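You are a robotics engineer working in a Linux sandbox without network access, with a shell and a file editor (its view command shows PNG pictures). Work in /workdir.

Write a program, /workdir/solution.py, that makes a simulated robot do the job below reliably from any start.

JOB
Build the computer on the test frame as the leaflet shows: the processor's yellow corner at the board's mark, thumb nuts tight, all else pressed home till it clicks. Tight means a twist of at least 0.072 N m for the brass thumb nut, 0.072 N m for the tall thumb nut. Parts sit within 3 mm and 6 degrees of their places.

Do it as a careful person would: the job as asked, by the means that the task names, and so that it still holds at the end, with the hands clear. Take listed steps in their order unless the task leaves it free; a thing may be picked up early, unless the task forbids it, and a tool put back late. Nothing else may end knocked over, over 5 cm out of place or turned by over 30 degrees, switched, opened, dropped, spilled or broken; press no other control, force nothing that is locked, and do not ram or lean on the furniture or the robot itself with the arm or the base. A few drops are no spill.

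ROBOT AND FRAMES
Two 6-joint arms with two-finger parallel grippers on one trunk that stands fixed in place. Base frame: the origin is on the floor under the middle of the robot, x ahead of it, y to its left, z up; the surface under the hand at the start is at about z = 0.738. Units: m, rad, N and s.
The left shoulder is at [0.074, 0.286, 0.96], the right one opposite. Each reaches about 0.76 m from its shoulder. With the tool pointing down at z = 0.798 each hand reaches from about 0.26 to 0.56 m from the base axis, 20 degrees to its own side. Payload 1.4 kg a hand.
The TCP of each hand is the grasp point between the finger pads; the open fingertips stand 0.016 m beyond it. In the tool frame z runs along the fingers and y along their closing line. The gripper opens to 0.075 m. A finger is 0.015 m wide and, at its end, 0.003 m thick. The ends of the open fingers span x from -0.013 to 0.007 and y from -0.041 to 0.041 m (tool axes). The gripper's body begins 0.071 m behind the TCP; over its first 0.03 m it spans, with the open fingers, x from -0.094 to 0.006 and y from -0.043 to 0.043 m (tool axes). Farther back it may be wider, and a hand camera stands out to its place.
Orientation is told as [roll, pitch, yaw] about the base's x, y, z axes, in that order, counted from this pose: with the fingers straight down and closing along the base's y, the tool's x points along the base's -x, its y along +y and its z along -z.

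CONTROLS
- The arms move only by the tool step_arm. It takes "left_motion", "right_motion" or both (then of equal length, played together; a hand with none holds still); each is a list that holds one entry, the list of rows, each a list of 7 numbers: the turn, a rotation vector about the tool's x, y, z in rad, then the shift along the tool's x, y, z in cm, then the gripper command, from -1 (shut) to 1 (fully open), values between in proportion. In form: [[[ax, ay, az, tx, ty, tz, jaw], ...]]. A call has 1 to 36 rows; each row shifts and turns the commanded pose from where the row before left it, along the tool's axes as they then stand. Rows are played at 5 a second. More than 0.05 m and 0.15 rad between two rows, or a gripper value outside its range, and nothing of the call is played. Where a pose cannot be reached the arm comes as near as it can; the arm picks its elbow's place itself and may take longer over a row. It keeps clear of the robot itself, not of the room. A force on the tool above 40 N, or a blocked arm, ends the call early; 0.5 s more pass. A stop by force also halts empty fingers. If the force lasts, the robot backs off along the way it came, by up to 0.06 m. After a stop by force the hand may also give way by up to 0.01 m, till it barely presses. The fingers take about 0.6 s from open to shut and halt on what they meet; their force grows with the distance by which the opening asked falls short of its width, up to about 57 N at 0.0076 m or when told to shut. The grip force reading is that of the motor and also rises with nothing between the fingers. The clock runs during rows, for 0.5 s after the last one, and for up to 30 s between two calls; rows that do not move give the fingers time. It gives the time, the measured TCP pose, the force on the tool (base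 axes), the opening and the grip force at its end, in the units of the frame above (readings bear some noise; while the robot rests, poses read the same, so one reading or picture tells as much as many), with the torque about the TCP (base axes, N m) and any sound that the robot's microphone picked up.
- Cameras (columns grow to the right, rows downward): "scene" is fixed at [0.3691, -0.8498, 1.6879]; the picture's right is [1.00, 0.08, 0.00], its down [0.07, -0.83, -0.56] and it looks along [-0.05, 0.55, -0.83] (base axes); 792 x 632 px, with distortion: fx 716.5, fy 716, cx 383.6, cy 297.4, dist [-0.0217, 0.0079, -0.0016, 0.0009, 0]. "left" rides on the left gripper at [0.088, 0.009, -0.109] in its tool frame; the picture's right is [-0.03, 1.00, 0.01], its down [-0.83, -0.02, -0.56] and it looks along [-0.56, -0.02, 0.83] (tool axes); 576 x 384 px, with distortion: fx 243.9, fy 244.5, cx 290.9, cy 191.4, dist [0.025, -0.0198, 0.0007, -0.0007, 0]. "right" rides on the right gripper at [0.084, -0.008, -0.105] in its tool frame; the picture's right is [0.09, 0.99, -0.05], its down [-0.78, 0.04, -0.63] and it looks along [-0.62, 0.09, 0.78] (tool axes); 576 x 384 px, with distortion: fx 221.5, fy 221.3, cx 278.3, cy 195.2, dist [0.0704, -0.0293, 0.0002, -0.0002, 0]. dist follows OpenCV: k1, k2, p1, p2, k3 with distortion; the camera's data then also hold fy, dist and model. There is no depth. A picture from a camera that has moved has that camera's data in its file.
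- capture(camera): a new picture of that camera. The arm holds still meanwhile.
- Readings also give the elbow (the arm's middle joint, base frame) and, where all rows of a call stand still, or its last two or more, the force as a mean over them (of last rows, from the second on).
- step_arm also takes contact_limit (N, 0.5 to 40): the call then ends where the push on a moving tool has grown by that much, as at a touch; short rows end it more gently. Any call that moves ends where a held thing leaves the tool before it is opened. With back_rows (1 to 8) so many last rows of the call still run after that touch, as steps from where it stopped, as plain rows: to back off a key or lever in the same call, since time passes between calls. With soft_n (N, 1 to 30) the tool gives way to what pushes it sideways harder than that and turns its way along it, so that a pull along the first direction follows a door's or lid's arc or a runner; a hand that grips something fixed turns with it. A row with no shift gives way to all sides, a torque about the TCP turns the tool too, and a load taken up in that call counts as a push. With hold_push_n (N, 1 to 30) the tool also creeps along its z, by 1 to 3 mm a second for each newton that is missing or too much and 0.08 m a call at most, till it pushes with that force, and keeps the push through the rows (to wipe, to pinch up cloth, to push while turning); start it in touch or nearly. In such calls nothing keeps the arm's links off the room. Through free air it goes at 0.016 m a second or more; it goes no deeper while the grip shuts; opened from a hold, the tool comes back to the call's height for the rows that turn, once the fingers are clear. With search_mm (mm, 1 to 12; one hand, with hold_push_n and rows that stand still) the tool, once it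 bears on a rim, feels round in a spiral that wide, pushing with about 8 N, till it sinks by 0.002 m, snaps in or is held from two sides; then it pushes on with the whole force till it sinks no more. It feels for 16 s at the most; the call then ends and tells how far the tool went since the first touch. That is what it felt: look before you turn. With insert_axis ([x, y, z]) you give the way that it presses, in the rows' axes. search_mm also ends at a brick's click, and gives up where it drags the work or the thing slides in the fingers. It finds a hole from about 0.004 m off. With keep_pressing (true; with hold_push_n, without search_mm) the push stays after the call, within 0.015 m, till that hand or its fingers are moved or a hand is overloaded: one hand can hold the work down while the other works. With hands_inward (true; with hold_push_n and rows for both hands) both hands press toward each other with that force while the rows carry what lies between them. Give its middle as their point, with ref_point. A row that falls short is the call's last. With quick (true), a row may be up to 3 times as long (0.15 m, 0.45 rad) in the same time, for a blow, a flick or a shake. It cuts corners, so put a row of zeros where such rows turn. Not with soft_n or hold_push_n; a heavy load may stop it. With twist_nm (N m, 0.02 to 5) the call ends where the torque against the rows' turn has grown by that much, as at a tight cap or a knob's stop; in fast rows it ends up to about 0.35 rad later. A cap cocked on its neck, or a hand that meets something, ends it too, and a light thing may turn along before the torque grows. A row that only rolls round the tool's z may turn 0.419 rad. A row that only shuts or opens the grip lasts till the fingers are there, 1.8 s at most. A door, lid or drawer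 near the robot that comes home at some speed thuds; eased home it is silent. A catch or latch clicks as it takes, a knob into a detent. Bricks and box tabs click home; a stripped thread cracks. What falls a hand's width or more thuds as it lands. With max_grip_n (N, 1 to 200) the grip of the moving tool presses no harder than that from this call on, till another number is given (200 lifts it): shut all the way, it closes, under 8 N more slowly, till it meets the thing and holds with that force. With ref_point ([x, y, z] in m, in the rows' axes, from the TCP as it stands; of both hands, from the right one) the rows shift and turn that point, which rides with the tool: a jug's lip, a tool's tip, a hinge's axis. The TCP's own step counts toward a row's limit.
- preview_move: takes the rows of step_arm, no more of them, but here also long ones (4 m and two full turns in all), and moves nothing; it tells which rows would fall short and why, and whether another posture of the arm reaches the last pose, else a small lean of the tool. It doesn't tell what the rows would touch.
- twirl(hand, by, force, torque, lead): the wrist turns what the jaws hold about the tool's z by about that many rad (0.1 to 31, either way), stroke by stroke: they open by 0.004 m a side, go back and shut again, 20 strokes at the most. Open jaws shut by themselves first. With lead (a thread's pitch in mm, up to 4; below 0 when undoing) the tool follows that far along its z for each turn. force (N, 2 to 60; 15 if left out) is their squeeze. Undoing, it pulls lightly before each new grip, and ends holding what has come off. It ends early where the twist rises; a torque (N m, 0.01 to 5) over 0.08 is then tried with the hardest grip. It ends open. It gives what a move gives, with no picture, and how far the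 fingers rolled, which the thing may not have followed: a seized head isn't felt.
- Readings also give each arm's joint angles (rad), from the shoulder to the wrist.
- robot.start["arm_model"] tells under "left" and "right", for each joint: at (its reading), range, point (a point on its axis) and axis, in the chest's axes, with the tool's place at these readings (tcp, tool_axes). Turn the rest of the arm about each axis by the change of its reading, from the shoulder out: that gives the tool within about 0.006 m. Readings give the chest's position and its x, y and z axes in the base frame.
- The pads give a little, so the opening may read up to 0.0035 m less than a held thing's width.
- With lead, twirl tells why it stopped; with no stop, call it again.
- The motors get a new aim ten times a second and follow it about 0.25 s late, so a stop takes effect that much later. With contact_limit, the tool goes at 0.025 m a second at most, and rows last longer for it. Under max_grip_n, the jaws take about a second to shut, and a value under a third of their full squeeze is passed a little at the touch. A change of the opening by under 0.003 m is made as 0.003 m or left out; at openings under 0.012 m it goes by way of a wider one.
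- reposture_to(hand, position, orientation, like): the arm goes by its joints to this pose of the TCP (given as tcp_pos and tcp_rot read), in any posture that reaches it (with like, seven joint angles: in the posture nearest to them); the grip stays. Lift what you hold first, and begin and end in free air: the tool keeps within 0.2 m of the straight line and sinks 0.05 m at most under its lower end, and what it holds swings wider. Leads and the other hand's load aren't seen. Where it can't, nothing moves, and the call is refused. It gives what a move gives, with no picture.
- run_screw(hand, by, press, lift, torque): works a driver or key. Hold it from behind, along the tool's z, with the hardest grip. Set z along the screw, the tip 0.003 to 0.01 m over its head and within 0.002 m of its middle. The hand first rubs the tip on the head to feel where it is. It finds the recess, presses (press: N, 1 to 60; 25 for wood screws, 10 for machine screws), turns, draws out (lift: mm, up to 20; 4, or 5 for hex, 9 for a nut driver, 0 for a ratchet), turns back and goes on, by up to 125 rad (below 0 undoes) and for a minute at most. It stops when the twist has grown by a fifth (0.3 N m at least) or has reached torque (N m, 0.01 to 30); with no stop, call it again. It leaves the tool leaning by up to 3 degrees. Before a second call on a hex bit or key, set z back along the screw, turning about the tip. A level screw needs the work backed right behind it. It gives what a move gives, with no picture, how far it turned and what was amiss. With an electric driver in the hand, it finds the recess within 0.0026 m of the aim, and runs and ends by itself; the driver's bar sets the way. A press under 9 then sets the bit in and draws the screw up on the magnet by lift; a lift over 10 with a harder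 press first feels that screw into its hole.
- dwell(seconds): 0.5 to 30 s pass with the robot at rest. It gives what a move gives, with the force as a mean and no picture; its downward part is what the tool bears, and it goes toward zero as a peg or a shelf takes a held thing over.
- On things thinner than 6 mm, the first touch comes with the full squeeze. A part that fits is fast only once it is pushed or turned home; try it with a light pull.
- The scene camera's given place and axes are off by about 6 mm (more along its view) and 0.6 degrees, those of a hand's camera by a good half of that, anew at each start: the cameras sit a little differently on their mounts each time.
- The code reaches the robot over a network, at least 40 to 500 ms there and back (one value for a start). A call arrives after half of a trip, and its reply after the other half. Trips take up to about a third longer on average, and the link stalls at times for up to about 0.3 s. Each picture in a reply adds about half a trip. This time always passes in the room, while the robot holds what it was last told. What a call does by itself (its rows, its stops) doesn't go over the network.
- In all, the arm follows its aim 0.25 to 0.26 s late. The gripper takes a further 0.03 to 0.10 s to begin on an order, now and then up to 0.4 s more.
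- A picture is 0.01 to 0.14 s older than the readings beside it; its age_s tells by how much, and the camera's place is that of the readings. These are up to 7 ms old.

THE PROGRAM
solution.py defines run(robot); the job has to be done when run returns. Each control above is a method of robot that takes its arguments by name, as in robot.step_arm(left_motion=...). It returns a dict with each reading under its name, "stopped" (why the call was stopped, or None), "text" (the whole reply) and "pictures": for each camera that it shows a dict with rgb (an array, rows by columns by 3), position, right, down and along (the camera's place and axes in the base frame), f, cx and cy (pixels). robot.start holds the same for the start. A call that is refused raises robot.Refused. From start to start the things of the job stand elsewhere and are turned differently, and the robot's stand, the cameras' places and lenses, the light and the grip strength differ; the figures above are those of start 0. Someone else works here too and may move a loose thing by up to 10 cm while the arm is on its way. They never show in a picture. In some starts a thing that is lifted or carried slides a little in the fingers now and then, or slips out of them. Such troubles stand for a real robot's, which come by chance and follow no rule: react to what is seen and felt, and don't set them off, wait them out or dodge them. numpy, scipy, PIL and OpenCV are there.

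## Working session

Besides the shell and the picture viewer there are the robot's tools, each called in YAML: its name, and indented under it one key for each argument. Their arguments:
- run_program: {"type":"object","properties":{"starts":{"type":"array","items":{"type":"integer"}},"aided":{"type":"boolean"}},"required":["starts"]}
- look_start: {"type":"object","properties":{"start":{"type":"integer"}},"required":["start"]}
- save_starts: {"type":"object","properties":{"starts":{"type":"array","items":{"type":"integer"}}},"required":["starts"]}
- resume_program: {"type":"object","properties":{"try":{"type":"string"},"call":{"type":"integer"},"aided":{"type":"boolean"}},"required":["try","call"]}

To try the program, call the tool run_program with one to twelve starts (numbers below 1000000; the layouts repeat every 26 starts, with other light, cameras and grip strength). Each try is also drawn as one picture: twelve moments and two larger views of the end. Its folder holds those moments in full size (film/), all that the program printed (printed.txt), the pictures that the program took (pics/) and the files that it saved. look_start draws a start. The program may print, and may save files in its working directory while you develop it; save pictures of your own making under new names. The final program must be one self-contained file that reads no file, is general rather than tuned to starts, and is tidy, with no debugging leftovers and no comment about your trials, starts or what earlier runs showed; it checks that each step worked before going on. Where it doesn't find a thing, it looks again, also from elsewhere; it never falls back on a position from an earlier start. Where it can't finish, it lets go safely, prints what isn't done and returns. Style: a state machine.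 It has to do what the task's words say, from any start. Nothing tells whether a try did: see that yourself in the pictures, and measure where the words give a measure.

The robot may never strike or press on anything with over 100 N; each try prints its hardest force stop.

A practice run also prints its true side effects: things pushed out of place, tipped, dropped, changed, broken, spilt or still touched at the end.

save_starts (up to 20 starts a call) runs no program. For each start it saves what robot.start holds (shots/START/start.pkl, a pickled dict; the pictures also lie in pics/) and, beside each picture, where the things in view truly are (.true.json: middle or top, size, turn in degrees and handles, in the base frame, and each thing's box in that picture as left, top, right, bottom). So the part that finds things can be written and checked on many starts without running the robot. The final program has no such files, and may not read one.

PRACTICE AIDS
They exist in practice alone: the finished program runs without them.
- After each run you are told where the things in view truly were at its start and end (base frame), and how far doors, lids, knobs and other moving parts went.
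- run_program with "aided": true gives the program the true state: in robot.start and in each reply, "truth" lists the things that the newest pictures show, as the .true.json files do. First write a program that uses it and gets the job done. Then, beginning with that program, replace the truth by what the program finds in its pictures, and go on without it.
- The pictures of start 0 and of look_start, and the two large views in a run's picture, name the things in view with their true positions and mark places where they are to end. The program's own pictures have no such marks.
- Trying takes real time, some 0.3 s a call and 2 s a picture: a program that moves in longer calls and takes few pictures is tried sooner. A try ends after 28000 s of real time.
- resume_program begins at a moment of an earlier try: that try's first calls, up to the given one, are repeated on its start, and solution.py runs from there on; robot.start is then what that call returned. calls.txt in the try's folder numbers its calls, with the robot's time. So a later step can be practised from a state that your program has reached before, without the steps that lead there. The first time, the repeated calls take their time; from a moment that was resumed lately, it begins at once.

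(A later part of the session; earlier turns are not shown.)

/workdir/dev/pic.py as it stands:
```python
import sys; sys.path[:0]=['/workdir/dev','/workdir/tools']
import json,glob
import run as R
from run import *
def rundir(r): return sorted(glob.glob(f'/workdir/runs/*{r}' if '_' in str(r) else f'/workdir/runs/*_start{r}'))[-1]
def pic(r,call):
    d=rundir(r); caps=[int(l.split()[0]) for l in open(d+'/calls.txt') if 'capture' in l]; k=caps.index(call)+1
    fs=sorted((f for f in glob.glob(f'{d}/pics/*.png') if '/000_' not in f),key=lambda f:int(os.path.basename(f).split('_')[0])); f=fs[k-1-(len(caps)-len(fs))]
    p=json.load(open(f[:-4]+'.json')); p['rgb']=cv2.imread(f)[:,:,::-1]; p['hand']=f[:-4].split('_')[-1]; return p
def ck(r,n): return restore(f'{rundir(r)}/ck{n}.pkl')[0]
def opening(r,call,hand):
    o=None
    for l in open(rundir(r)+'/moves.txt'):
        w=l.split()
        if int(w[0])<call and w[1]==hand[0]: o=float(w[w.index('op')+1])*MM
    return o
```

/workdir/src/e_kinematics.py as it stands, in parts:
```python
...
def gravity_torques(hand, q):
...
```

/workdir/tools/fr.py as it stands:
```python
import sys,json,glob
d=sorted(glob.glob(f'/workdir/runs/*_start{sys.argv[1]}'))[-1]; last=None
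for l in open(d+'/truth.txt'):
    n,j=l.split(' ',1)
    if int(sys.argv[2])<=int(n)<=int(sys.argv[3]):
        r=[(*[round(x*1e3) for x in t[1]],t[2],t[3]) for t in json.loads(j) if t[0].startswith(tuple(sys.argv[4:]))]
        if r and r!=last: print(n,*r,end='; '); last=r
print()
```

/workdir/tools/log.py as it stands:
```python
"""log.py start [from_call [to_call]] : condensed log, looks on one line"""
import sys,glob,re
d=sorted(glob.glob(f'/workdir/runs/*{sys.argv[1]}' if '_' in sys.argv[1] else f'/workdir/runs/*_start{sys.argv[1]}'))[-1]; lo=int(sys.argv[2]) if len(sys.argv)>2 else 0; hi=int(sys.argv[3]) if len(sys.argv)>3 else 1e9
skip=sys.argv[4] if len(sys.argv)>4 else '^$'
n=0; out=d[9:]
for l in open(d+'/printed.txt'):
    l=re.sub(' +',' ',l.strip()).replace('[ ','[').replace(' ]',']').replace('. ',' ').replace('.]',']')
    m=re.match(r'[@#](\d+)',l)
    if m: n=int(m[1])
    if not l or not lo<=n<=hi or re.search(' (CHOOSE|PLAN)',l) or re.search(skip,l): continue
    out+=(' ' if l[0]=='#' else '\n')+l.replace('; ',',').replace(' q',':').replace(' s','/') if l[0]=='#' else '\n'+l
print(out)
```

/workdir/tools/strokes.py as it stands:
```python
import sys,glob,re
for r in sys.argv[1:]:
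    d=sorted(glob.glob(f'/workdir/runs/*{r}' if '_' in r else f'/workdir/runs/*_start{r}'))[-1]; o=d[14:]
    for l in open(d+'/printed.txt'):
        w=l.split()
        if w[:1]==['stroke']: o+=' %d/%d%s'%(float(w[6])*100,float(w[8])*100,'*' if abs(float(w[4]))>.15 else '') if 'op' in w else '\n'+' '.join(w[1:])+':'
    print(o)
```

```bash
cd /workdir && python tools/log.py 477 1840 2050 | cut -c1-200
```

```text
runs/070_start477
@1843 t3030 real4539 CHECK cooling fan
@1843 t3030 real4539 TAKE fan guard 2.4 R40[0,0,7]= #1846 r/lott -,fan g:82/16 #1851 r fan g:78/4 #1856 r fan g:75/3 #1863 r fan g:73/1 #1865 r fan g:73/1
held [-6 1.6 -2.1] cinf
@1865 t3059 real4554 INSERT fan guard #1867 r mainb:61/17,heat:49/4,cooli:51/2,test:77/0,fan g:73/2832 #1871 r mainb:62/15,heat:47/5,cooli:74/2,test:71/0,fan g:72/1 #1874 r mainb:63/16,heat:52/16,cool
peck 0.0 0.0 [-4.5 -7.7 -2.5 1.4 -0.3 5.2] #1877 r mainb:63/4,heat:51/5,cooli:68/2,test -,fan g:76/7
peck 0.0 0.0 [-7.8 0.5 -6 -0.7 -0.4 1.4]
press 9.0 [0.3 0.6 0.2] [-4.8, -3.5, 11.0]
!! 1880 ['heard: snap']
press 15.0 [-0.4 1.5 -0.4] [-4.3, -5.0, 17.6]
@1886 t3087 real4607 CHECK fan guard
@1886 t3087 real4610 TAKE boot stick 3.3 R10[0,0,33]_L30[0,0,33]= #1888 r/lott:74/5,mainb:62/3,netwo:74/5,boot:81/1 #1893 r/lott:74/4,boot:80/1 #1897 r/lott:67/2,boot:78/2 #1904 r boot:62/4
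loose 70.6 -1.3 0.0
loose 71.0 -1.9 8.9 #1909 r boot:68/4
held [-1.7 -2.3 -3.9] cinf
@1909 t3114 real4627 SET_DOWN boot stick #1911 r mainb:60/3,boot:64/8 #1920 r boot:73/2 #1922 r/lott:73/5,memor:75/7 #1924 r/lott:78/14,memor:64/68
@1924 t3133 real4641 TAKE memory module 5.3 R40[25,0,23]= #1926 r/lott:76/4,mainb:62/3,memor:80/2 #1931 r/lott:75/12,memor:79/4 #1936 r/lott:75/2,memor:72/6 #1943 r memor:61/18
loose 64.3 0.6 0.0
loose 59.5 4.4 3.6 #1948 r memor:60/19
held [1.9 1.9 -6.2] c222
@1948 t3159 real4662 INSERT memory module
witness 2.9 #1952 l mainb:48/0,test:64/5,memor:49/24 #1953 r mainb:43/10,test:51/0,memor:64/14 #1956 r mainb NO:39/182,test:44/3,memor:62/39 #1961 r mainb:41/225,test:44/5,memor:56/12 #1964 r mainb NO
peck 0.0 0.0 [-10.8 44 0.1 -6.6 -10.2 57.5] #1966 r mainb NO:39/35,test:46/19,memor:59/4 #1973 r mainb:41/29,test:49/0,memor:58/16
peck 0.0 0.0 [-15.5 50.1 -4.1 -8.4 -8.7 58.9] #1975 r mainb:41/57,test:48/6,memor:56/2
witness 2.3 #1983 l mainb:42/1,test:60/2,memor:49/37 #1984 r mainb:42/13,test:57/0,memor:54/35
peck 0.0 -0.0 [-18.4 81.4 0.3 -9.9 -9.9 60.8] #1986 l mainb:41/1,test:60/2,memor:46/44 #1987 r mainb:42/18,test:56/0,memor:58/24 #1994 l mainb NO:40/3,test:60/0,memor:46/93 #1995 r mainb:46/31,test:70
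peck 0.0 0.0 [-23.8 -48.9 5.6 -12 -11.7 55.2] #1997 l mainb NO:40/1,test:60/0,memor:44/71 #1998 r mainb:48/46,test:68/5,memor:64/2 #2005 l mainb:42/1,test:60/1,memor:50/190 #2006 r mainb:54/19,test:75
peck 0.0 -0.0 [-31.8 -35 -6.3 -14.2 -11.1 57.3] #2008 l mainb:42/4,test:60/3,memor:48/9 #2009 r mainb:52/8,test:76/0,memor:67/12
insert: something keeps the memory module far above its seat
@2009 t3252 real4986 RECOVER memory module
witness 2.4 #2014 l memor:66/9 #2015 r memor:59/21 #2018 l mainb:68/4
@2018 t3274 real5021 HAND_OVER memory module #2021 r memor:55/63
witness 2.8 #2023 l memor:62/12 #2024 r memor:57/6 #2026 l memor:65/6 #2028 l memor:61/3 #2030 l memor:59/2 #2033 l memor:60/28 #2041 l memor:63/15 #2042 r memor:74/8
@2042 t3311 real5059 HAND_OVER memory module #2046 l memor:61/5
witness 2.0 #2048 r memor:60/3 #2049 l memor:62/14
```

```bash
cd /workdir && rm -f v/a.png; cat tools/raw.py | head -30; python tools/raw.py 3 1 477:1943 477:1944 477:1946 477:1948 477:1952 477:1953; python tools/fr.py 477 1925 1965 'slotted stand' 'memory module'
```

```text
"""raw.py cols scale run:call[:x,y,half] ... (x,y,half in overlay pixels) -> v/a.png"""
import sys; sys.path[:0]=['/workdir/dev']
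from pic import *
c,s=int(sys.argv[1]),float(sys.argv[2]); ims=[]
for a in sys.argv[3:]:
    r,n,*k=a.split(':'); im=cv2.resize(View(pic(r,int(n)),1,None).rgb[:,:,::-1].clip(0,255),None,fx=2,fy=2,interpolation=cv2.INTER_CUBIC); im=(255*(im.clip(0,255)/255)**.75).astype(np.uint8)
    if k: x,y,h=map(int,k[0].split(',')); im=cv2.getRectSubPix(im,(3*h,2*h),(x,y))
    im=cv2.resize(im,(int(576*s),int(384*s)),interpolation=cv2.INTER_AREA if im.shape[1]>576*s else cv2.INTER_CUBIC); cv2.putText(im,f'{r}:{n}',(4,14),0,.5,(0,255,255),1); ims.append(im)
while len(ims)%c: ims.append(ims[0]*0)
cv2.imwrite('/workdir/v/a.png',np.vstack([np.hstack(ims[i:i+c]) for i in range(0,len(ims),c)]))
1926 (579, -300, 753, -116.0, 3) (609, -314, 753, 64.0, 0); 1936 (579, -300, 753, -116.0, 2) (609, -314, 753, 64.0, 0); 1943 (574, -296, 753, -118.0, 4) (603, -312, 753, 62.0, 0); 1946 (561, -296, 756, -118.0, 3) (589, -311, 756, 62.0, 4); 1948 (553, -295, 783, -118.0, 2) (581, -310, 783, 62.0, 4); 1952 (528, 11, 834, 177.0, 4) (526, -20, 836, -3.0, 8); 1956 (528, 10, 833, 176.0, 5) (525, -19, 837, -4.0, 14); 1961 (536, 14, 834, 176.0, 5) (533, -15, 837, -4.0, 13); 1964 (539, 16, 834, 176.0, 3) (537, -14, 837, -4.0, 11); 
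```

View /workdir/v/a.png

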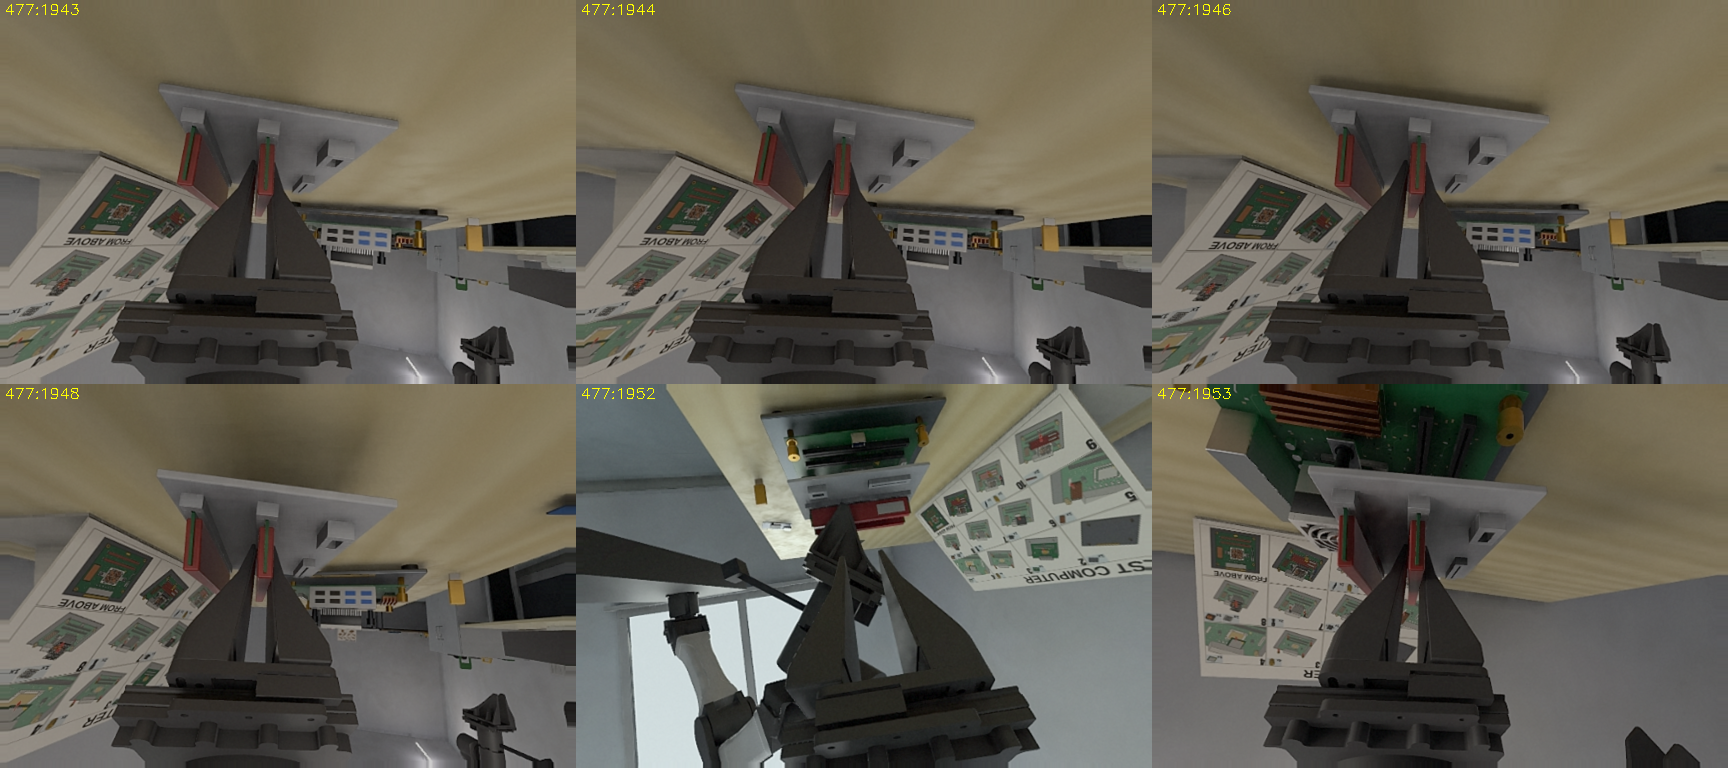

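```bash
cd /workdir && cat > /tmp/loose.py <<'E'
import glob,re
rows=[]
for f in sorted(glob.glob('runs/0[67]*/printed.txt')):
    cur=None;L=[]
    for l in open(f):
        if l.startswith('@'):
            if L: rows.append((f[5:17],cur,L))
            cur=l.split()[0]+' '+' '.join(l.split()[4:5]); L=[]
        if l.strip().startswith('loose'): L.append([float(x) for x in l.split()[1:]])
import numpy as np
out=[]
for f,c,L in rows:
    for q,s,p in L[1:]: out.append((p-(s-L[0][1]),p,s-L[0][1],q,f,c))
out.sort()
print(len(out))
for o in out[:32]: print('%.1f part %.1f slot %.1f q%.0f %s %s'%o)
print(np.percentile([o[0] for o in out],[10,25,50,75,90]),np.percentile([o[1] for o in out],[1,5,10,25,50,75,90]))
E
python /tmp/loose.py; cat dev/replay.py dev/strokes.py dev/pic.py
```

```text
163
-0.2 part 3.6 slot 3.8 q60 070_start477 @1924 memory
-0.1 part 2.8 slot 2.9 q76 069_start467 @1583 memory
1.8 part 2.6 slot 0.8 q76 069_start454 @1649 boot
3.5 part 3.7 slot 0.2 q68 069_start464 @1471 boot
3.7 part 3.9 slot 0.2 q66 061_start378 @482 memory
4.6 part 5.0 slot 0.4 q70 070_start490 @1574 memory
4.6 part 5.7 slot 1.1 q70 067_start426 @457 boot
5.5 part 6.5 slot 1.0 q73 069_start464 @1562 memory
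5.8 part 5.8 slot 0.0 q63 065_start364 @262 boot
5.9 part 7.1 slot 1.2 q80 061_start368 @631 memory
5.9 part 6.2 slot 0.3 q72 065_start400 @365 boot
6.0 part 6.5 slot 0.5 q66 067_start416 @311 boot
6.0 part 8.1 slot 2.1 q77 070_start490 @1465 boot
6.2 part 5.4 slot -0.8 q75 061_start334 @549 memory
6.2 part 7.2 slot 1.0 q78 061_start334 @384 boot
6.4 part 6.8 slot 0.4 q74 070_start482 @1608 memory
6.4 part 7.7 slot 1.3 q76 070_start482 @1452 boot
6.6 part 7.0 slot 0.4 q78 061_start384 @351 boot
6.6 part 5.9 slot -0.7 q75 067_start428 @327 boot
6.9 part 7.8 slot 0.9 q71 065_start398 @377 memory
7.0 part 7.0 slot 0.0 q75 066_start417 @698 boot
7.0 part 7.4 slot 0.4 q69 065_start406 @323 boot
7.0 part 7.6 slot 0.6 q67 065_start398 @333 memory
7.0 part 7.6 slot 0.6 q75 070_start486 @1401 memory
7.0 part 7.9 slot 0.9 q73 067_start438 @661 memory
7.1 part 6.8 slot -0.3 q71 067_start389 @485 memory
7.1 part 7.6 slot 0.5 q75 061_start370 @382 memory
7.1 part 7.4 slot 0.3 q78 070_start501 @1750 memory
7.3 part 7.3 slot 0.0 q79 070_start488 @1715 boot
7.4 part 8.5 slot 1.1 q73 065_start403 @394 boot
7.5 part 7.4 slot -0.1 q76 065_start406 @351 memory
7.6 part 4.7 slot -2.9 q65 065_start397 @369 boot
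[ 6.44  8.3  11.9  14.45 15.5 ] [ 3.296  5.71   7.     8.45  11.8   13.8   14.9  ]
"""replay(run, ckrun, first, last): yields (builder, arm, view, call) for each picture of a run"""
import sys; sys.path[:0]=['/workdir/dev']
from pic import *
def replay(r,ckr,n0,n1):
    b=ck(ckr,n0); w=b.world; d=rundir(r)
    for o in w.things+w.arms+b.seats+[b]:
        for k,v in DEFAULTS.items(): o.__dict__.setdefault(k,v)
    mv={int(l.split()[0]):l.split() for l in open(d+'/moves.txt')}
    for l in open(d+'/calls.txt'):
        n=int(l.split()[0])
        if not n0<n<=n1: continue
        if 'capture' in l:
            p=pic(r,n); arm=w.arms[p['hand']=='right']; arm.capture=lambda:p; yield b,arm,real_look(w,arm),n
        elif n in mv:
            m=mv[n]; arm=w.arms[m[1]=='r']; h=arm.hand; q=np.array(m[3:9],float)/1e3; T=tool_pose(h,q)@DOWN
            arm.take({'text':'',h+'_opening':float(m[m.index('op')+1])*MM,h+'_joint angles':np.insert(q*JOINT_SIGNS[h]+JOINT_ZEROS,2,0),h+'_tcp_pos':T[:3,3],h+'_tcp_rot':Rotation.from_matrix(T[:3,:3]).as_euler('xyz')})
def tw(A,B): x=to_twist(inverse(A)@B); return '(%.1f %.1f %.1f|%.1f %.1f %.1f)'%(*x[:3]/DEG,*x[3:]/MM)
import sys; sys.path[:0]=['/workdir/dev']
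from pic import *
import re
rows=[]
for d in sorted(glob.glob('/workdir/runs/%s_*'%sys.argv[1])):
    r=d.split('/')[-1]; L=[l.split() for l in open(d+'/printed.txt') if l.startswith('@')]
    F={int(l.split()[0]):[(*t[1][:2],t[2]) for t in json.loads(l.split(' ',1)[1]) if t[0]=='mainboard'] for l in open(d+'/truth.txt')}
    for a,b_ in zip(L,L[1:]):
        if a[3]!='TIGHTEN': continue
        n,m=int(a[0][1:]),int(b_[0][1:]); b=ck(r,n); w=b.world; s=stroke_for(w,b.thing,b.seat)
        f=[v[0] for k,v in F.items() if n<=k<=m+8 and v]; mv=np.array(f[-1])-f[0]
        if not s: print(r,n,'none'); continue
        arm,g,an=s; H=raised(b.seat.T,0)@turn(2,np.linspace(an[0],an[-1],100))@g.tool(w.size); B=hand_balls(arm,.021); c=Clutter.around(w,but=[b.thing])
        rows.append((c.gap(H,B[-3:],.06).min()*1e3,c.gap(H,B[80:-3],.06).min()*1e3,c.gap(H,B[:80],.06).min()*1e3,g.lean/DEG,np.ptp(an)/DEG,norm(mv[:2])*1e3,(mv[2]+180)%360-180,int(r[-3:]),n,remoteness(b.seat.T)*1e3))
print('cam body fing lean span moved turned start call remote')
for r in sorted(rows):
    if r[0]<35 or r[5]>2.5: print(*['%.0f'%x for x in r],end=' | ')
import sys; sys.path[:0]=['/workdir/dev','/workdir/tools']
import json,glob
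import run as R
from run import *
def rundir(r): return sorted(glob.glob(f'/workdir/runs/*{r}' if '_' in str(r) else f'/workdir/runs/*_start{r}'))[-1]
def pic(r,call):
    d=rundir(r); caps=[int(l.split()[0]) for l in open(d+'/calls.txt') if 'capture' in l]; k=caps.index(call)+1
    fs=sorted((f for f in glob.glob(f'{d}/pics/*.png') if '/000_' not in f),key=lambda f:int(os.path.basename(f).split('_')[0])); f=fs[k-1-(len(caps)-len(fs))]
    p=json.load(open(f[:-4]+'.json')); p['rgb']=cv2.imread(f)[:,:,::-1]; p['hand']=f[:-4].split('_')[-1]; return p
def ck(r,n): return restore(f'{rundir(r)}/ck{n}.pkl')[0]
def opening(r,call,hand):
    o=None
    for l in open(rundir(r)+'/moves.txt'):
        w=l.split()
        if int(w[0])<call and w[1]==hand[0]: o=float(w[w.index('op')+1])*MM
    return o
```

```bash
cd /workdir && cat src/h_world.py; cat src/m_machine.py | head -260
```

```text
# ---------------------------------------------------------------------------------------------
# What is known of the things on the table, kept up to date from the hands' pictures
# ---------------------------------------------------------------------------------------------

class Thing:
    """A part whose pose is kept against its parent: the table, an arm or another thing. No parent: not found."""

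    def __init__(self, world, kind):
        self.world, self.kind, self.guise = world, kind, kind
        self.parent, self.grasp, self.hint, self.home, self.seated = None, None, None, None, False
        self.pose = UnknownPose(world.belief, np.eye(4), 0.0)
        self.evidence, self.looks, self.failures = np.zeros(len(kind.lookalikes)), 0, collections.Counter()
        self.wobble, self.denied = kind.wobble, False

    def support(self):
        if self.parent is None:
            raise Setback(f"the {self.kind.name} has been lost from sight")
        return self.parent

    def placed(self):
        return self.support().placed() @ self.pose.placed()

    @property
    def T(self):
        return self.support().T @ self.pose.T

    @property
    def found(self):
        return self.parent.found if isinstance(self.parent, Thing) else self.parent is not None

    @property
    def shape(self):
        return self.kind.shape.scaled(self.world.size)

    @property
    def middle(self):
        return apply(self.T, self.shape.middle[None])[0]

    @property
    def lookalikes(self):
        return pose(self.kind.lookalikes[:, :3, :3], self.kind.lookalikes[:, :3, 3] * self.world.size)

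    @property
    def certainty(self):
        """How strong the evidence is that the part lies this way round."""
        return -self.evidence[1:].max(initial=-np.inf)

    def chain(self):
        """The things that carry this one, the lowest first, and then this one."""
        return [*(self.parent.chain() if isinstance(self.parent, Thing) else ()), self]

    def riders(self):
        return [thing for thing in self.world.things if thing.parent is self]

    def load(self):
        """This thing and all that moves with it."""
        return [thing for thing in self.world.known() if self in thing.chain()]

    def attach(self, parent, placed=None, covariance=0.0, seated=False):
        self.pose.assign(parent.placed().inverse() @ (placed or self.placed()), covariance)
        self.parent, self.seated = parent, seated

    def lose(self):
        """Forget the pose, but for a hint of where to look. The board takes on the guise of all that has been fitted to it."""
        for rider in self.riders() if self.kind is TRAY else ():
            rider.lose()
        if self.kind is BOARD and self.found and self.riders():
            places = {one: inverse(self.T) @ one.T for one in self.load()}
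            self.guise = Kind("computer", [solid.moved(pose(T[:3, :3], T[:3, 3] / self.world.size)) for one, T in places.items()
                                           for solid in one.kind.solids], wobble=self.kind.wobble)
        self.hint, self.parent = self.T if self.found else self.hint, None

    def last_place(self):
        """The place on the table under the hint."""
        return np.r_[apply(self.hint, self.shape.middle[None])[0, :2], self.world.level + 0.015]

    def relabel(self, turned):
        """Give the part other axes of its own, without moving it."""
        self.pose.assign(self.pose.placed() @ turned, 0.0)
        for rider in self.riders():
            rider.pose.assign(self.world.belief.certain(inverse(turned)) @ rider.pose.placed(), 0.0)

    def play(self, axes, degrees, millimetres):
        return play(self.T, axes, degrees, millimetres)

    def doubt(self, share):
        """Allow that the part has used some share of its freedom."""
        self.pose.loosen(share * self.freedom())
        self.looks = 0

    def freedom(self):
        """How the part may have moved unnoticed: sliding between the fingers, or on what it lies on."""
        if isinstance(self.parent, Arm):
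            give = 0.4 if self.kind is MEMORY else 1.5
            return self.play(self.parent.T @ shift((0, 0, 0.01)), (give, 8, give), (3, 0.4, 3))
        if self.seated:
            return self.play(shift(self.middle), 0.01, (0.15, 0.15, 0.01))
        tilt = 1.5 if isinstance(self.parent, Thing) else self.wobble
        return self.play(shift(self.middle), (tilt, tilt, 5), (4, 4, min(tilt, 1)))


def range_doubt(T, middle):
    """Covariance of what a camera tells poorly of a small, far thing at a pose: its distance and its slant."""
    ray = middle - inverse(T)[:3, 3]
    along, A = np.outer(unit(ray), unit(ray)), adjoint(shift(middle)) * (ray @ ray)
    return A @ np.block([[0.8 ** 2 * (np.eye(3) - along), 0 * along], [0 * along, 0.06 ** 2 * along]]) @ A.T


class World:
    def __init__(self, robot, kinds):
        self.belief = Belief()
        trunk = UnknownPose(self.belief, shift((0, 0, 0.9)), spread((0.7, 1, 0), 0))
        self.arms = [Arm(robot, hand, self.belief, trunk) for hand in SHOULDER]
        self.scale = Unknown(self.belief, [0.97], 0.04)
        self.table = UnknownPose(self.belief, shift((0, 0, 0.74)), spread(0, (0, 0, 8)))
        self.things = [Thing(self, kind) for kind in kinds]
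        self.chart = None

    @property
    def size(self):
        return self.scale.value[0]

    @property
    def level(self):
        return self.table.T[2, 3]

    def sized(self, place):
        """A shift given in mm at full size."""
        offset = np.array(place) * MM
        return Placed(shift(offset * self.size), np.outer(np.r_[0, 0, 0, offset], self.scale.J))

    def known(self, but=()):
        return [thing for thing in self.things if thing.found and thing not in but]

    def of_kind(self, *kinds):
        return [thing for thing in self.things if thing.kind in kinds]

    def held_by(self, arm):
        return next((thing for thing in self.things if thing.parent is arm), None)

    def other(self, arm):
        return self.arms[arm is self.arms[0]]

    def bodies(self, view, but=()):
        """Shapes and poses, in the camera's axes, of all that may show in a view."""
        eye = inverse(view.arm.T @ view.arm.mount.T)
        hands = [(shape, eye @ arm.T) for arm, shape in view.hands]
        return [*hands, (SHOULDER_BAR, eye), *[(thing.shape, eye @ thing.T) for thing in self.known(but)]]

    def look(self, arm):
        """A new picture, with the arms as they stand now."""
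        view = View(arm.capture(), arm.tint, np.median(arm.woods, 0))
        arm.woods.append(view.wood)
        view.hands = [(copy.copy(one), Shape(finger_solids(one.opening) + palm_solids(one.opening))) for one in (arm, self.other(arm))]
        view.arm = view.hands[0][0]
        return view

    def seen_from(self, view, placed):
        """A pose in the camera's axes. A kit that is larger than believed looks nearer."""
        seen = view.arm.camera().inverse() @ placed
        seen.J[3:] -= np.outer(seen.T[:3, 3] @ seen.T[:3, :3] / self.size, self.scale.J)
        return seen

    def reading(self, seen, fit):
        """A fit as a measurement for the filter."""
        damping = np.linalg.inv(self.belief.covariance(seen.J) + spread(2, 3)) * 0.1
        miss = to_twist(inverse(seen.T) @ fit.pose) + np.linalg.solve(fit.information + damping, fit.gradient)
        return seen.J, miss, fit.information / 4

    def learn(self, J, miss, information):
        self.belief.update(J, miss, information / max(1, self.belief.surprise(J, miss, information) / 14) ** 2)

    def see_fingers(self, view):
        """The fingers in a picture tell where the camera sits on the hand."""
        seen = view.arm.mount.placed().inverse()
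        fit = Fit(view, Shape(finger_solids(view.arm.opening)), seen.T, self.belief.covariance(seen.J) + spread(0.3, 1),
                  [(Shape(palm_solids(view.arm.opening)), seen.T)], (12, 6, 3, 2))
        self.last = fit, 0, 0  #DBG
        if fit.quality > 0.55:
            J, miss, information = self.reading(seen, fit)
            self.learn(J, miss, blunted(information, play(np.eye(4), shift((0, 0, 0.012)), 1.2, 0.4)))

    def tell_apart(self, view, thing, fit, doubt, others):
        """Add to the evidence on which way round a thing lies, and return the fit for the likeliest way."""
        fits = [fit] + [Fit(view, thing.shape, fit.pose @ turned, doubt, others, (5, 3, 2)) for turned in thing.lookalikes[1:]]
        thing.evidence += lookalike_evidence(view, thing.shape, [one.pose for one in fits], others)
        thing.evidence += [one.quality * min(fit.length, 150) for one in fits]
        best, ways = thing.evidence.argmax(), thing.lookalikes
        thing.relabel(ways[best])
        thing.evidence = thing.evidence[abs(ways[best] @ ways[:, None] - ways).sum((2, 3)).argmin(1)] - thing.evidence[best]
        return fits[best]

    def track(self, view, thing):
        """Refine a thing's pose. True: it is there; False: it is not; None: the view does not show its place."""
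        held, freedom = isinstance(thing.parent, Arm), thing.freedom()
        seen, shape, others = self.seen_from(view, thing.placed()), thing.shape, self.bodies(view, [thing])
        doubt = 2 * self.belief.covariance(seen.J) + spread(0.3, 0.5)
        fit = search(view, shape, seen.T, doubt, others)
        if fit.length < 15:
            return None
        if fit.quality < 0.55 or self.belief.surprise(*self.reading(seen, fit)) > 12:
            moved = search(view, shape, fit.pose, doubt + freedom, others)
            fit = moved if moved.quality > fit.quality + (0.1 if held else 0.02) else fit
        self.last = fit, self.belief.surprise(*self.reading(seen, fit)), self.reading(seen, fit)[1]  #DBG
        thing.denied = fit.quality + (0.4 * max(colour_match(view, shape, fit.pose, others), 0) if thing.kind in NUTS else 0) < 0.4
        if thing.denied:
            return False
        if not held and thing.certainty < 400:
            fit = self.tell_apart(view, thing, fit, doubt + 0.1 * freedom, others)
        J, miss, information = self.reading(self.seen_from(view, thing.placed()), fit)
        if held and view.arm.hand != thing.parent.hand:
            information = blunted(information, range_doubt(fit.pose, shape.middle))
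        for share in (0.03, 0.2, 1, 4):
            if fit.quality > 0.5 and self.belief.surprise(J, miss, information) > 14:
                thing.doubt(share)
        thing.looks = thing.looks + 1 if held else 1
        self.learn(J, miss, information / thing.looks ** 2)
        return True


# ---------------------------------------------------------------------------------------------
# The job, as a state machine
# ---------------------------------------------------------------------------------------------

# The leaflet's steps: the part, what it goes on, and where (mm at full size).
STEPS = [(BOARD, FRAME, (0, 0, 25.2)),
         *[(BRASS_NUT, FRAME, (x, y, 26.8)) for x, y in STUDS],
         (PROCESSOR, BOARD, (-5, 12, 4.5)),
         (STORAGE, BOARD, (68.5, 16, 1.8)),
         (SINK, BOARD, (-5, 12, 8.9)),
         *[(TALL_NUT, BOARD, (x, y, 15.4)) for x, y in POSTS],
         (FAN, SINK, (0, 0, 30.3)),
         (GUARD, FAN, (0, 0, 9.6)),
         (MEMORY, BOARD, (0, -36, 2.6)),
         (MEMORY, BOARD, (0, -60, 2.6)),
         (STICK, BOARD, (0, -78, 2.5)),
         (CARD, BOARD, (-73, 2, 1.8))]

# Hand poses for the first look round: bearing outward from the shoulder, distance, lean, side tilt and roll.
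SURVEY = [(80, 0.24, -10, 0, 20), (55, 0.24, -10, 0, 0), (38, 0.40, 8, 0, -20), (20, 0.28, -8, 0, -100), (15, 0.32, -8, -12, -30),
          (15, 0.25, 12, 0, 0), (10, 0.40, 12, 10, 20), (15, 0.41, 12, 0, 100), (-20, 0.28, -8, 0, 100), (-20, 0.25, -10, 12, 25),
          (-15, 0.32, 12, 0, -100), (-15, 0.41, 0, 0, -100), (-15, 0.40, 10, -10, -20), (-42, 0.40, 8, 0, 15), (-45, 0.33, -5, 0, 0)]
PATIENCE = 20  # setbacks in one step, after which the job is given up


def look_over_table(world, swerve):
    """Pictures of the whole table. swerve (degrees) varies the places from which they are taken."""
    views = []
    for arm in world.arms:
        park(world, world.other(arm))
        arm.jaws, outward = 0.06, np.sign(SHOULDER[arm.hand][1])
        for bearing, distance, lean, side, roll in SURVEY:
            T = (shift(SHOULDER[arm.hand]) @ turn(2, outward * (bearing + swerve / 3) * DEG) @ shift((distance, 0, -0.01))
                 @ turn(1, -lean * DEG) @ turn(0, side * DEG) @ turn(2, np.clip(roll + swerve, -100, 100) * DEG) @ DOWN)
            if Clutter.around(world, arm).gap(T, load_balls(world, arm)) > 0.02:
                travel(world, arm, T)
                views.append(world.look(arm))
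    return views


class State(enum.Enum):
    SURVEY = "survey"
    CHOOSE = "choose"
    FIND = "find"
    SEARCH = "search"
    PLAN = "plan"
    SLIDE = "slide"
    DRAG = "drag"
    TAKE = "take"
    SET_DOWN = "set_down"
    HAND_OVER = "hand_over"
    INSERT = "insert"
    CHECK = "check"
    PRESS = "press"
    TIGHTEN = "tighten"
    RECOVER = "recover"
    TIDY = "tidy"
    FINISH = "finish"
    DONE = "done"


class Builder:
    """Each state is a method that does its work and returns the next state."""

    def __init__(self, robot):
        self.world, self.mishaps = World(robot, KIT), (Setback, robot.Refused, ValueError)
        self.seats = [Seat(self.world, *step) for step in STEPS]
        self.tray, self.stick = self.world.of_kind(TRAY, STICK)
        self.seat, self.thing, self.leg, self.arm, self.surveys = self.seats[0], None, None, None, 0

    def step(self, state):
        if self.seat.setbacks > PATIENCE:
            state = State.FINISH
        try:
            return getattr(self, state.value)()
        except Moved as change:
            print(f"{state.value}: {change}")
            self.seat.setbacks += 0.3
            return State.CHOOSE if state is State.SLIDE or self.seat.part else State.PLAN
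        except self.mishaps as setback:
            print(f"{state.value}: {setback}")
            self.seat.setbacks += 1
            if state in (State.SLIDE, State.TAKE, State.HAND_OVER, State.INSERT):
                self.thing.failures[self.leg.arm.hand, self.leg.grasp] += 1
            if state is State.INSERT and clicked(self.arm):
                self.seat.part = self.thing
            return State.RECOVER

    def survey(self):
        """Look over the whole table for all that is missing."""
        world, again = self.world, self.surveys > 0
        views = look_over_table(world, 35 * np.sin(2 * self.surveys))
        self.surveys += 1
        for view in views:
            world.see_fingers(view)
        discover(world, views, world.of_kind(FRAME, BOARD, GUARD, CARD, FAN, STORAGE, SINK), again)
        discover(world, views, [self.tray], near=None if again else whereabouts(world, views, MEMORY))
        world.chart = Chart(world, views)
        close = look_round(world, self.tray.middle, 0.19, 3) if self.tray.found and not again else []
        for kind in (MEMORY, STICK):
            discover(world, close or views, world.of_kind(kind), again)
        for kinds in ([PROCESSOR], NUTS):
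            discover(world, views, world.of_kind(*kinds), again)
        world.chart = Chart(world, views + close)
        if not self.thing or self.thing.found and self.thing.kind in (FRAME, BOARD, TRAY):
            return State.CHOOSE
        self.thing.lose()
        best_guess(world, views, self.thing)
        return State.SEARCH

    def choose(self):
        """Take up the next step, with the handiest part that is free for it. The stick stands so loosely on the
        slotted stand that it is set aside before anything else is pulled out of the stand."""
        def unhandiness(thing):
            if not thing.found:
                return 10 + (thing.hint is None) - 20 * (thing.kind is MEMORY and thing.hint is not None)
            distance = norm(thing.middle - seat.T[:3, 3] * (thing.kind in NUTS))
            return -30 if isinstance(thing.parent, Arm) else distance + min(0.1 * sum(thing.failures.values()), 1)

        if self.seats[-1].done:
            return State.TIDY
        if self.seat.done:
            first, *later = [seat for seat in self.seats if not seat.done]
            alike = [seat for seat in later if seat.kind is first.kind and seat.kind in NUTS and seat.base.found]
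            self.seat = min([first, *alike], key=lambda seat: remoteness(seat.T)) if alike else first
        seat = self.seat
        if not seat.base.found:
            self.thing = seat.marks()[0]
            return State.FIND
        if seat.part:
            self.thing = seat.part
            return State.CHECK
        free = [thing for thing in self.world.of_kind(seat.kind) if all(other.part is not thing for other in self.seats)]
        for thing in free if seat.kind in (MEMORY, STICK) and self.tray.found and not seat.setbacks else ():
            thing.hint = self.tray.T if thing.hint is None else thing.hint
        self.thing = min(free, key=unhandiness)
        if self.thing.parent is self.stick.parent is self.tray or isinstance(self.stick.parent, Arm):
            self.thing = self.stick
        if self.thing.parent is self.world.table and seat.kind in NUTS:
            self.thing.lose()
        return State.PLAN if self.thing.found else State.FIND

    def find(self):
        """Look closely round the place where a part was last seen, for all that is missing there."""
        world, thing, views = self.world, self.thing, []
        for distance in (0.16, 0.23) if thing.hint is not None else ():
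            place = thing.last_place()
            views += look_round(world, place, distance + thing.shape.radius, 2, views)
            lost = [one for one in world.things if not one.parent and one.hint is not None and norm(one.hint[:2, 3] - place[:2]) < 0.12]
            for kind in dict.fromkeys(one.kind for one in lost):
                discover(world, views, [one for one in lost if one.kind is kind], strayed=True)
            if thing.found:
                return State.PLAN if thing.kind in NUTS else State.CHOOSE
        return State.SEARCH

    def search(self):
        """Look for a part that may have fallen in any way: round where it was last seen, then round where it seems to be."""
        world, thing, views = self.world, self.thing, []
        for distance, count, enough in ((0.2, 4, 0.5), (0.14, 3, 0.1)):
            if thing.hint is None:
                break
            views += look_round(world, thing.last_place(), distance + thing.shape.radius, count)
            weight, group = best_guess(world, views, thing)
            trace('guess', *['%.2f' % (f * w) for f, w, _ in sorted(thing.guesses, key=lambda g: -g[0] * g[1])[:6]], thing.last_place()[:2] * 1e3)  #DBG
            if weight > enough:
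                establish(world, [one.view for one in group], {thing: group})
            if thing.found:
                return State.PLAN if thing.kind in NUTS else State.CHOOSE
        self.seat.setbacks, thing.hint = self.seat.setbacks + 2.5, None
        return State.SURVEY

    def plan(self):
        """Choose hands and grasps for the part, or else bring the part, what carries it or its seat within reach."""
        world, thing, tray, work = self.world, self.thing, self.tray, self.seat.marks()[0]
        seat = next(seat for seat in [self.seat, *self.seats] if seat.kind is thing.kind)
        for one in [work, *thing.chain()] if not isinstance(thing.parent, Arm) else ():
            make_sure_of(world, one)
        level_roll(thing)
        seat.way = UPRIGHT
        if thing.kind in NUTS and thing.parent is world.table and seat.bears(thing):
            seat.part, seat.wound, seat.tight = thing, 0.0, False
            return State.TIGHTEN
        shunned = [(tray.middle + 0.08 * inward(arm, tray.T), 0.15) for arm in world.arms if seat is not self.seat and tray.found]
        route = Route(world, thing, seat.T, shunned)
        self.leg = route.first_leg()
        if isinstance(thing.parent, Arm):
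            if self.leg:
                return self.onward()
            discard(world, thing)
            raise Setback(f"no way leads on with the {thing.kind.name} as it sat in the fingers")
        awkward = not self.leg or thing.kind is MEMORY and route.taking.min() > 2.2
        if awkward and thing.parent is tray and self.can_slide(tray, [(rider, rider.T) for rider in tray.riders()], 4):
            return State.SLIDE
        if thing.kind in NUTS and remoteness(seat.T) > 0.585 and self.can_slide(work, [(thing, seat.T)]):
            return State.SLIDE
        remote = route.taking.min() > (4.5 + 2 * thing.kind.weight if self.leg else 2.5) and remoteness(thing.T) > 0.56
        if (remote or np.isinf(route.taking.min())) and thing.parent is world.table and not (thing.kind.perch and self.leg):
            self.leg = dragging(world, thing) or self.leg
        if self.leg:
            return State.TAKE if self.leg.grasp else State.DRAG
        if route.taking.min() < np.inf and any(self.can_slide(work, [(thing, seat.T)], leeway) for leeway in (0.75, 4)):
            return State.SLIDE
        self.seat.setbacks += 3
        raise Setback(f"no way brings the {thing.kind.name} to its seat")

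    def can_slide(self, carrier, *aims):
        """Make it the next move to slide a thing, if that helps and can be done."""
        leg = sliding(self.world, carrier, *aims)
        if leg:
            self.thing, self.leg = carrier, leg
        return bool(leg)

    def onward(self):
        if self.leg.station is not None:
            return State.SET_DOWN
        return State.HAND_OVER if self.leg.taker else State.INSERT

    def slide(self):
        slide(self.world, self.thing, self.leg)
        self.seat.setbacks += 0.5
        return State.CHOOSE

    def drag(self):
        drag(self.world, self.thing, self.leg)
        self.seat.setbacks += 0.5
        return State.FIND

    def take(self):
        take(self.world, self.thing, self.leg)
        return self.onward()

    def set_down(self):
        set_down(self.world, self.thing, self.leg.station)
        self.seat.setbacks += 0.5
        return State.PLAN if self.thing.kind is self.seat.kind else State.CHOOSE

    def hand_over(self):
        hand_over(self.world, self.thing, self.leg)
        self.seat.setbacks += 0.5
        return State.PLAN

    def insert(self):
        world, thing, seat = self.world, self.thing, self.seat
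        self.arm, seat.way, seat.presses, seat.wound, seat.tight = self.leg.arm, self.leg.way, 0, 0.0, False
        for arm in world.arms:
            arm.heard = ""
        insert(world, thing, seat)
        seat.part = thing
        let_go(world, thing, seat.base)
        return State.CHECK

    def check(self):
        """A part is home when it has clicked or, if it has no catch, is seen to lie flush. A nut is home on two of
        three signs: it bears the twist, it lies flush, it has been given far more turns than its thread has."""
        def within(height):
            return sits(self.world, self.thing, seat, self.arm, height)

        seat, kind = self.seat, self.seat.kind
```

```bash
cd /workdir && cat > /tmp/ld.py <<'E'
import sys; sys.path[:0]=['/workdir/dev']
from pic import *
import re
for d in sorted(glob.glob('/workdir/runs/070_*'))+sorted(glob.glob('/workdir/runs/069_*')):
    mv=[(int(l.split()[0]),l.split()[1],np.array(l.split()[3:9],float)/1e3) for l in open(d+'/moves.txt')]
    pics={}
    for l in open(d+'/printed.txt'):
        m=re.match(r'\s+#(\d+) (\w) (.*)',l)
        if m:
            s=re.findall(r'(?:test |mainb|slott) q(\d+) s(\d+)',m[3])
            if s and int(s[0][0])>55: pics[int(m[1])]=(m[2],int(s[0][1]))
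    q={};k=0;out={'l':[],'r':[]}
    for n in sorted(pics):
        while k<len(mv) and mv[k][0]<n: q[mv[k][1]]=mv[k][2];k+=1
        h,s=pics[n]; g=gravity_torques({'l':'left','r':'right'}[h],q[h]); out[h].append((n,g[3],g[4],s))
    txt=d[-3:]
    for h in 'lr':
        o=np.array(out[h])
        if len(o)<5: continue
        for j in (1,2):
            ch=np.sign(o[1:,j])!=np.sign(o[:-1,j]); s=o[1:,3]; big=abs(np.diff(o[:,j]))>.15
            txt+=' | %s j%d neg%2.0f%% chg %2d: %3.0f same %2.0f'%(h,j+2,100*(o[:,j]<0).mean(),(ch&big).sum(),np.median(s[ch&big]) if (ch&big).any() else -1,np.median(s[~ch&big]) if (~ch&big).any() else -1)
    print(txt)
E
python /tmp/ld.py
```

```text
477 | l j3 neg 6% chg  3:   1 same  4 | l j4 neg43% chg  4:   3 same  4 | r j3 neg 0% chg  0:  -1 same  5 | r j4 neg80% chg 11:   5 same 14
480 | l j3 neg21% chg  5:   4 same  3 | l j4 neg71% chg  8:   3 same  1 | r j3 neg17% chg 10:   8 same  3 | r j4 neg64% chg 14:   7 same  2
482 | l j3 neg33% chg  5:   4 same  4 | l j4 neg71% chg 12:   4 same  4 | r j3 neg 1% chg  2:  12 same  3 | r j4 neg64% chg  5:   6 same  2
486 | l j3 neg64% chg 14:   5 same  4 | l j4 neg59% chg  6:  10 same  7 | r j3 neg 4% chg  2:   2 same  5 | r j4 neg43% chg  6:   5 same 29
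487 | l j3 neg36% chg  6:   6 same  6 | l j4 neg38% chg  4:   6 same  4 | r j3 neg46% chg 12:  34 same 37 | r j4 neg78% chg  4:  48 same 144
488 | l j3 neg30% chg  6:   6 same  4 | l j4 neg69% chg 15:   4 same  6 | r j3 neg 4% chg  5:   5 same  4 | r j4 neg48% chg 13:   5 same  1
490 | l j3 neg 5% chg  5:   3 same 17 | l j4 neg56% chg 17:  19 same 13 | r j3 neg 0% chg  0:  -1 same  5 | r j4 neg44% chg  5:   5 same  2
493 | l j3 neg12% chg  6:   8 same  6 | l j4 neg92% chg  6:   8 same  8
494 | l j3 neg 6% chg  5:   3 same  1 | l j4 neg76% chg  6:   2 same  1 | r j3 neg65% chg 14:   4 same  6 | r j4 neg65% chg  5:   6 same  6
496 | l j3 neg26% chg 13:   6 same  3 | l j4 neg80% chg  9:   5 same  4 | r j3 neg 9% chg  5:   8 same 14 | r j4 neg56% chg  3:  20 same 16
498 | l j3 neg 2% chg  5:   4 same  2 | l j4 neg75% chg 15:   4 same  3 | r j3 neg 1% chg  2:   0 same  4 | r j4 neg48% chg  7:   2 same  6
501 | l j3 neg32% chg  4:   4 same  4 | l j4 neg78% chg 13:   5 same  4 | r j3 neg11% chg  4:   2 same  2 | r j4 neg57% chg 10:   2 same  2
444 | l j3 neg29% chg  6:   8 same  7 | l j4 neg73% chg 13:   4 same  5 | r j3 neg11% chg  5:   5 same  9 | r j4 neg61% chg  5:  18 same 14
445 | l j3 neg19% chg  5:   6 same  4 | l j4 neg85% chg 10:   4 same  6 | r j3 neg22% chg  8:  10 same  5 | r j4 neg89% chg 12:   6 same  2
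446 | l j3 neg 2% chg  2:   7 same  1 | l j4 neg71% chg  3:   2 same -1 | r j3 neg 0% chg  0:  -1 same  8 | r j4 neg86% chg  1:  15 same 13
451 | l j3 neg 2% chg  3:  18 same  3 | l j4 neg63% chg  3:   3 same  4 | r j3 neg10% chg  2:  10 same  9 | r j4 neg50% chg 13:   5 same 11
454 | l j3 neg20% chg  6:   4 same  4 | l j4 neg66% chg 12:   5 same  4 | r j3 neg12% chg  6:   4 same  4 | r j4 neg73% chg 25:   2 same  4
456 | l j3 neg20% chg  5:   3 same  6 | l j4 neg62% chg 12:   6 same  8 | r j3 neg 2% chg  1:   5 same  7 | r j4 neg68% chg  3:  13 same  7
460 | l j3 neg70% chg 16:   4 same  3 | l j4 neg81% chg 11:   4 same  6 | r j3 neg 2% chg  1:   1 same  4 | r j4 neg48% chg  8:   8 same  2
461 | l j3 neg20% chg  3:  13 same  5 | l j4 neg53% chg  6:   6 same  2 | r j3 neg35% chg 10:  60 same 21 | r j4 neg70% chg 13:  18 same 27
462 | l j3 neg40% chg  3:   5 same  4 | l j4 neg70% chg  5:   5 same  4 | r j3 neg 9% chg  5:   6 same 80 | r j4 neg97% chg  2:   8 same 79
464 | l j3 neg13% chg  5:   3 same 11 | l j4 neg63% chg 13:   7 same  6 | r j3 neg 6% chg  2:   3 same  9 | r j4 neg53% chg 11:   4 same 10
467 | l j3 neg 8% chg  9:   5 same  4 | l j4 neg91% chg 18:   4 same  4 | r j3 neg 0% chg  0:  -1 same  4 | r j4 neg93% chg  3:   2 same 92
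475 | l j3 neg56% chg  4:   3 same  8 | l j4 neg45% chg  4:  10 same  4 | r j3 neg 0% chg  0:  -1 same 208 | r j4 neg100% chg  0:  -1 same 208
```

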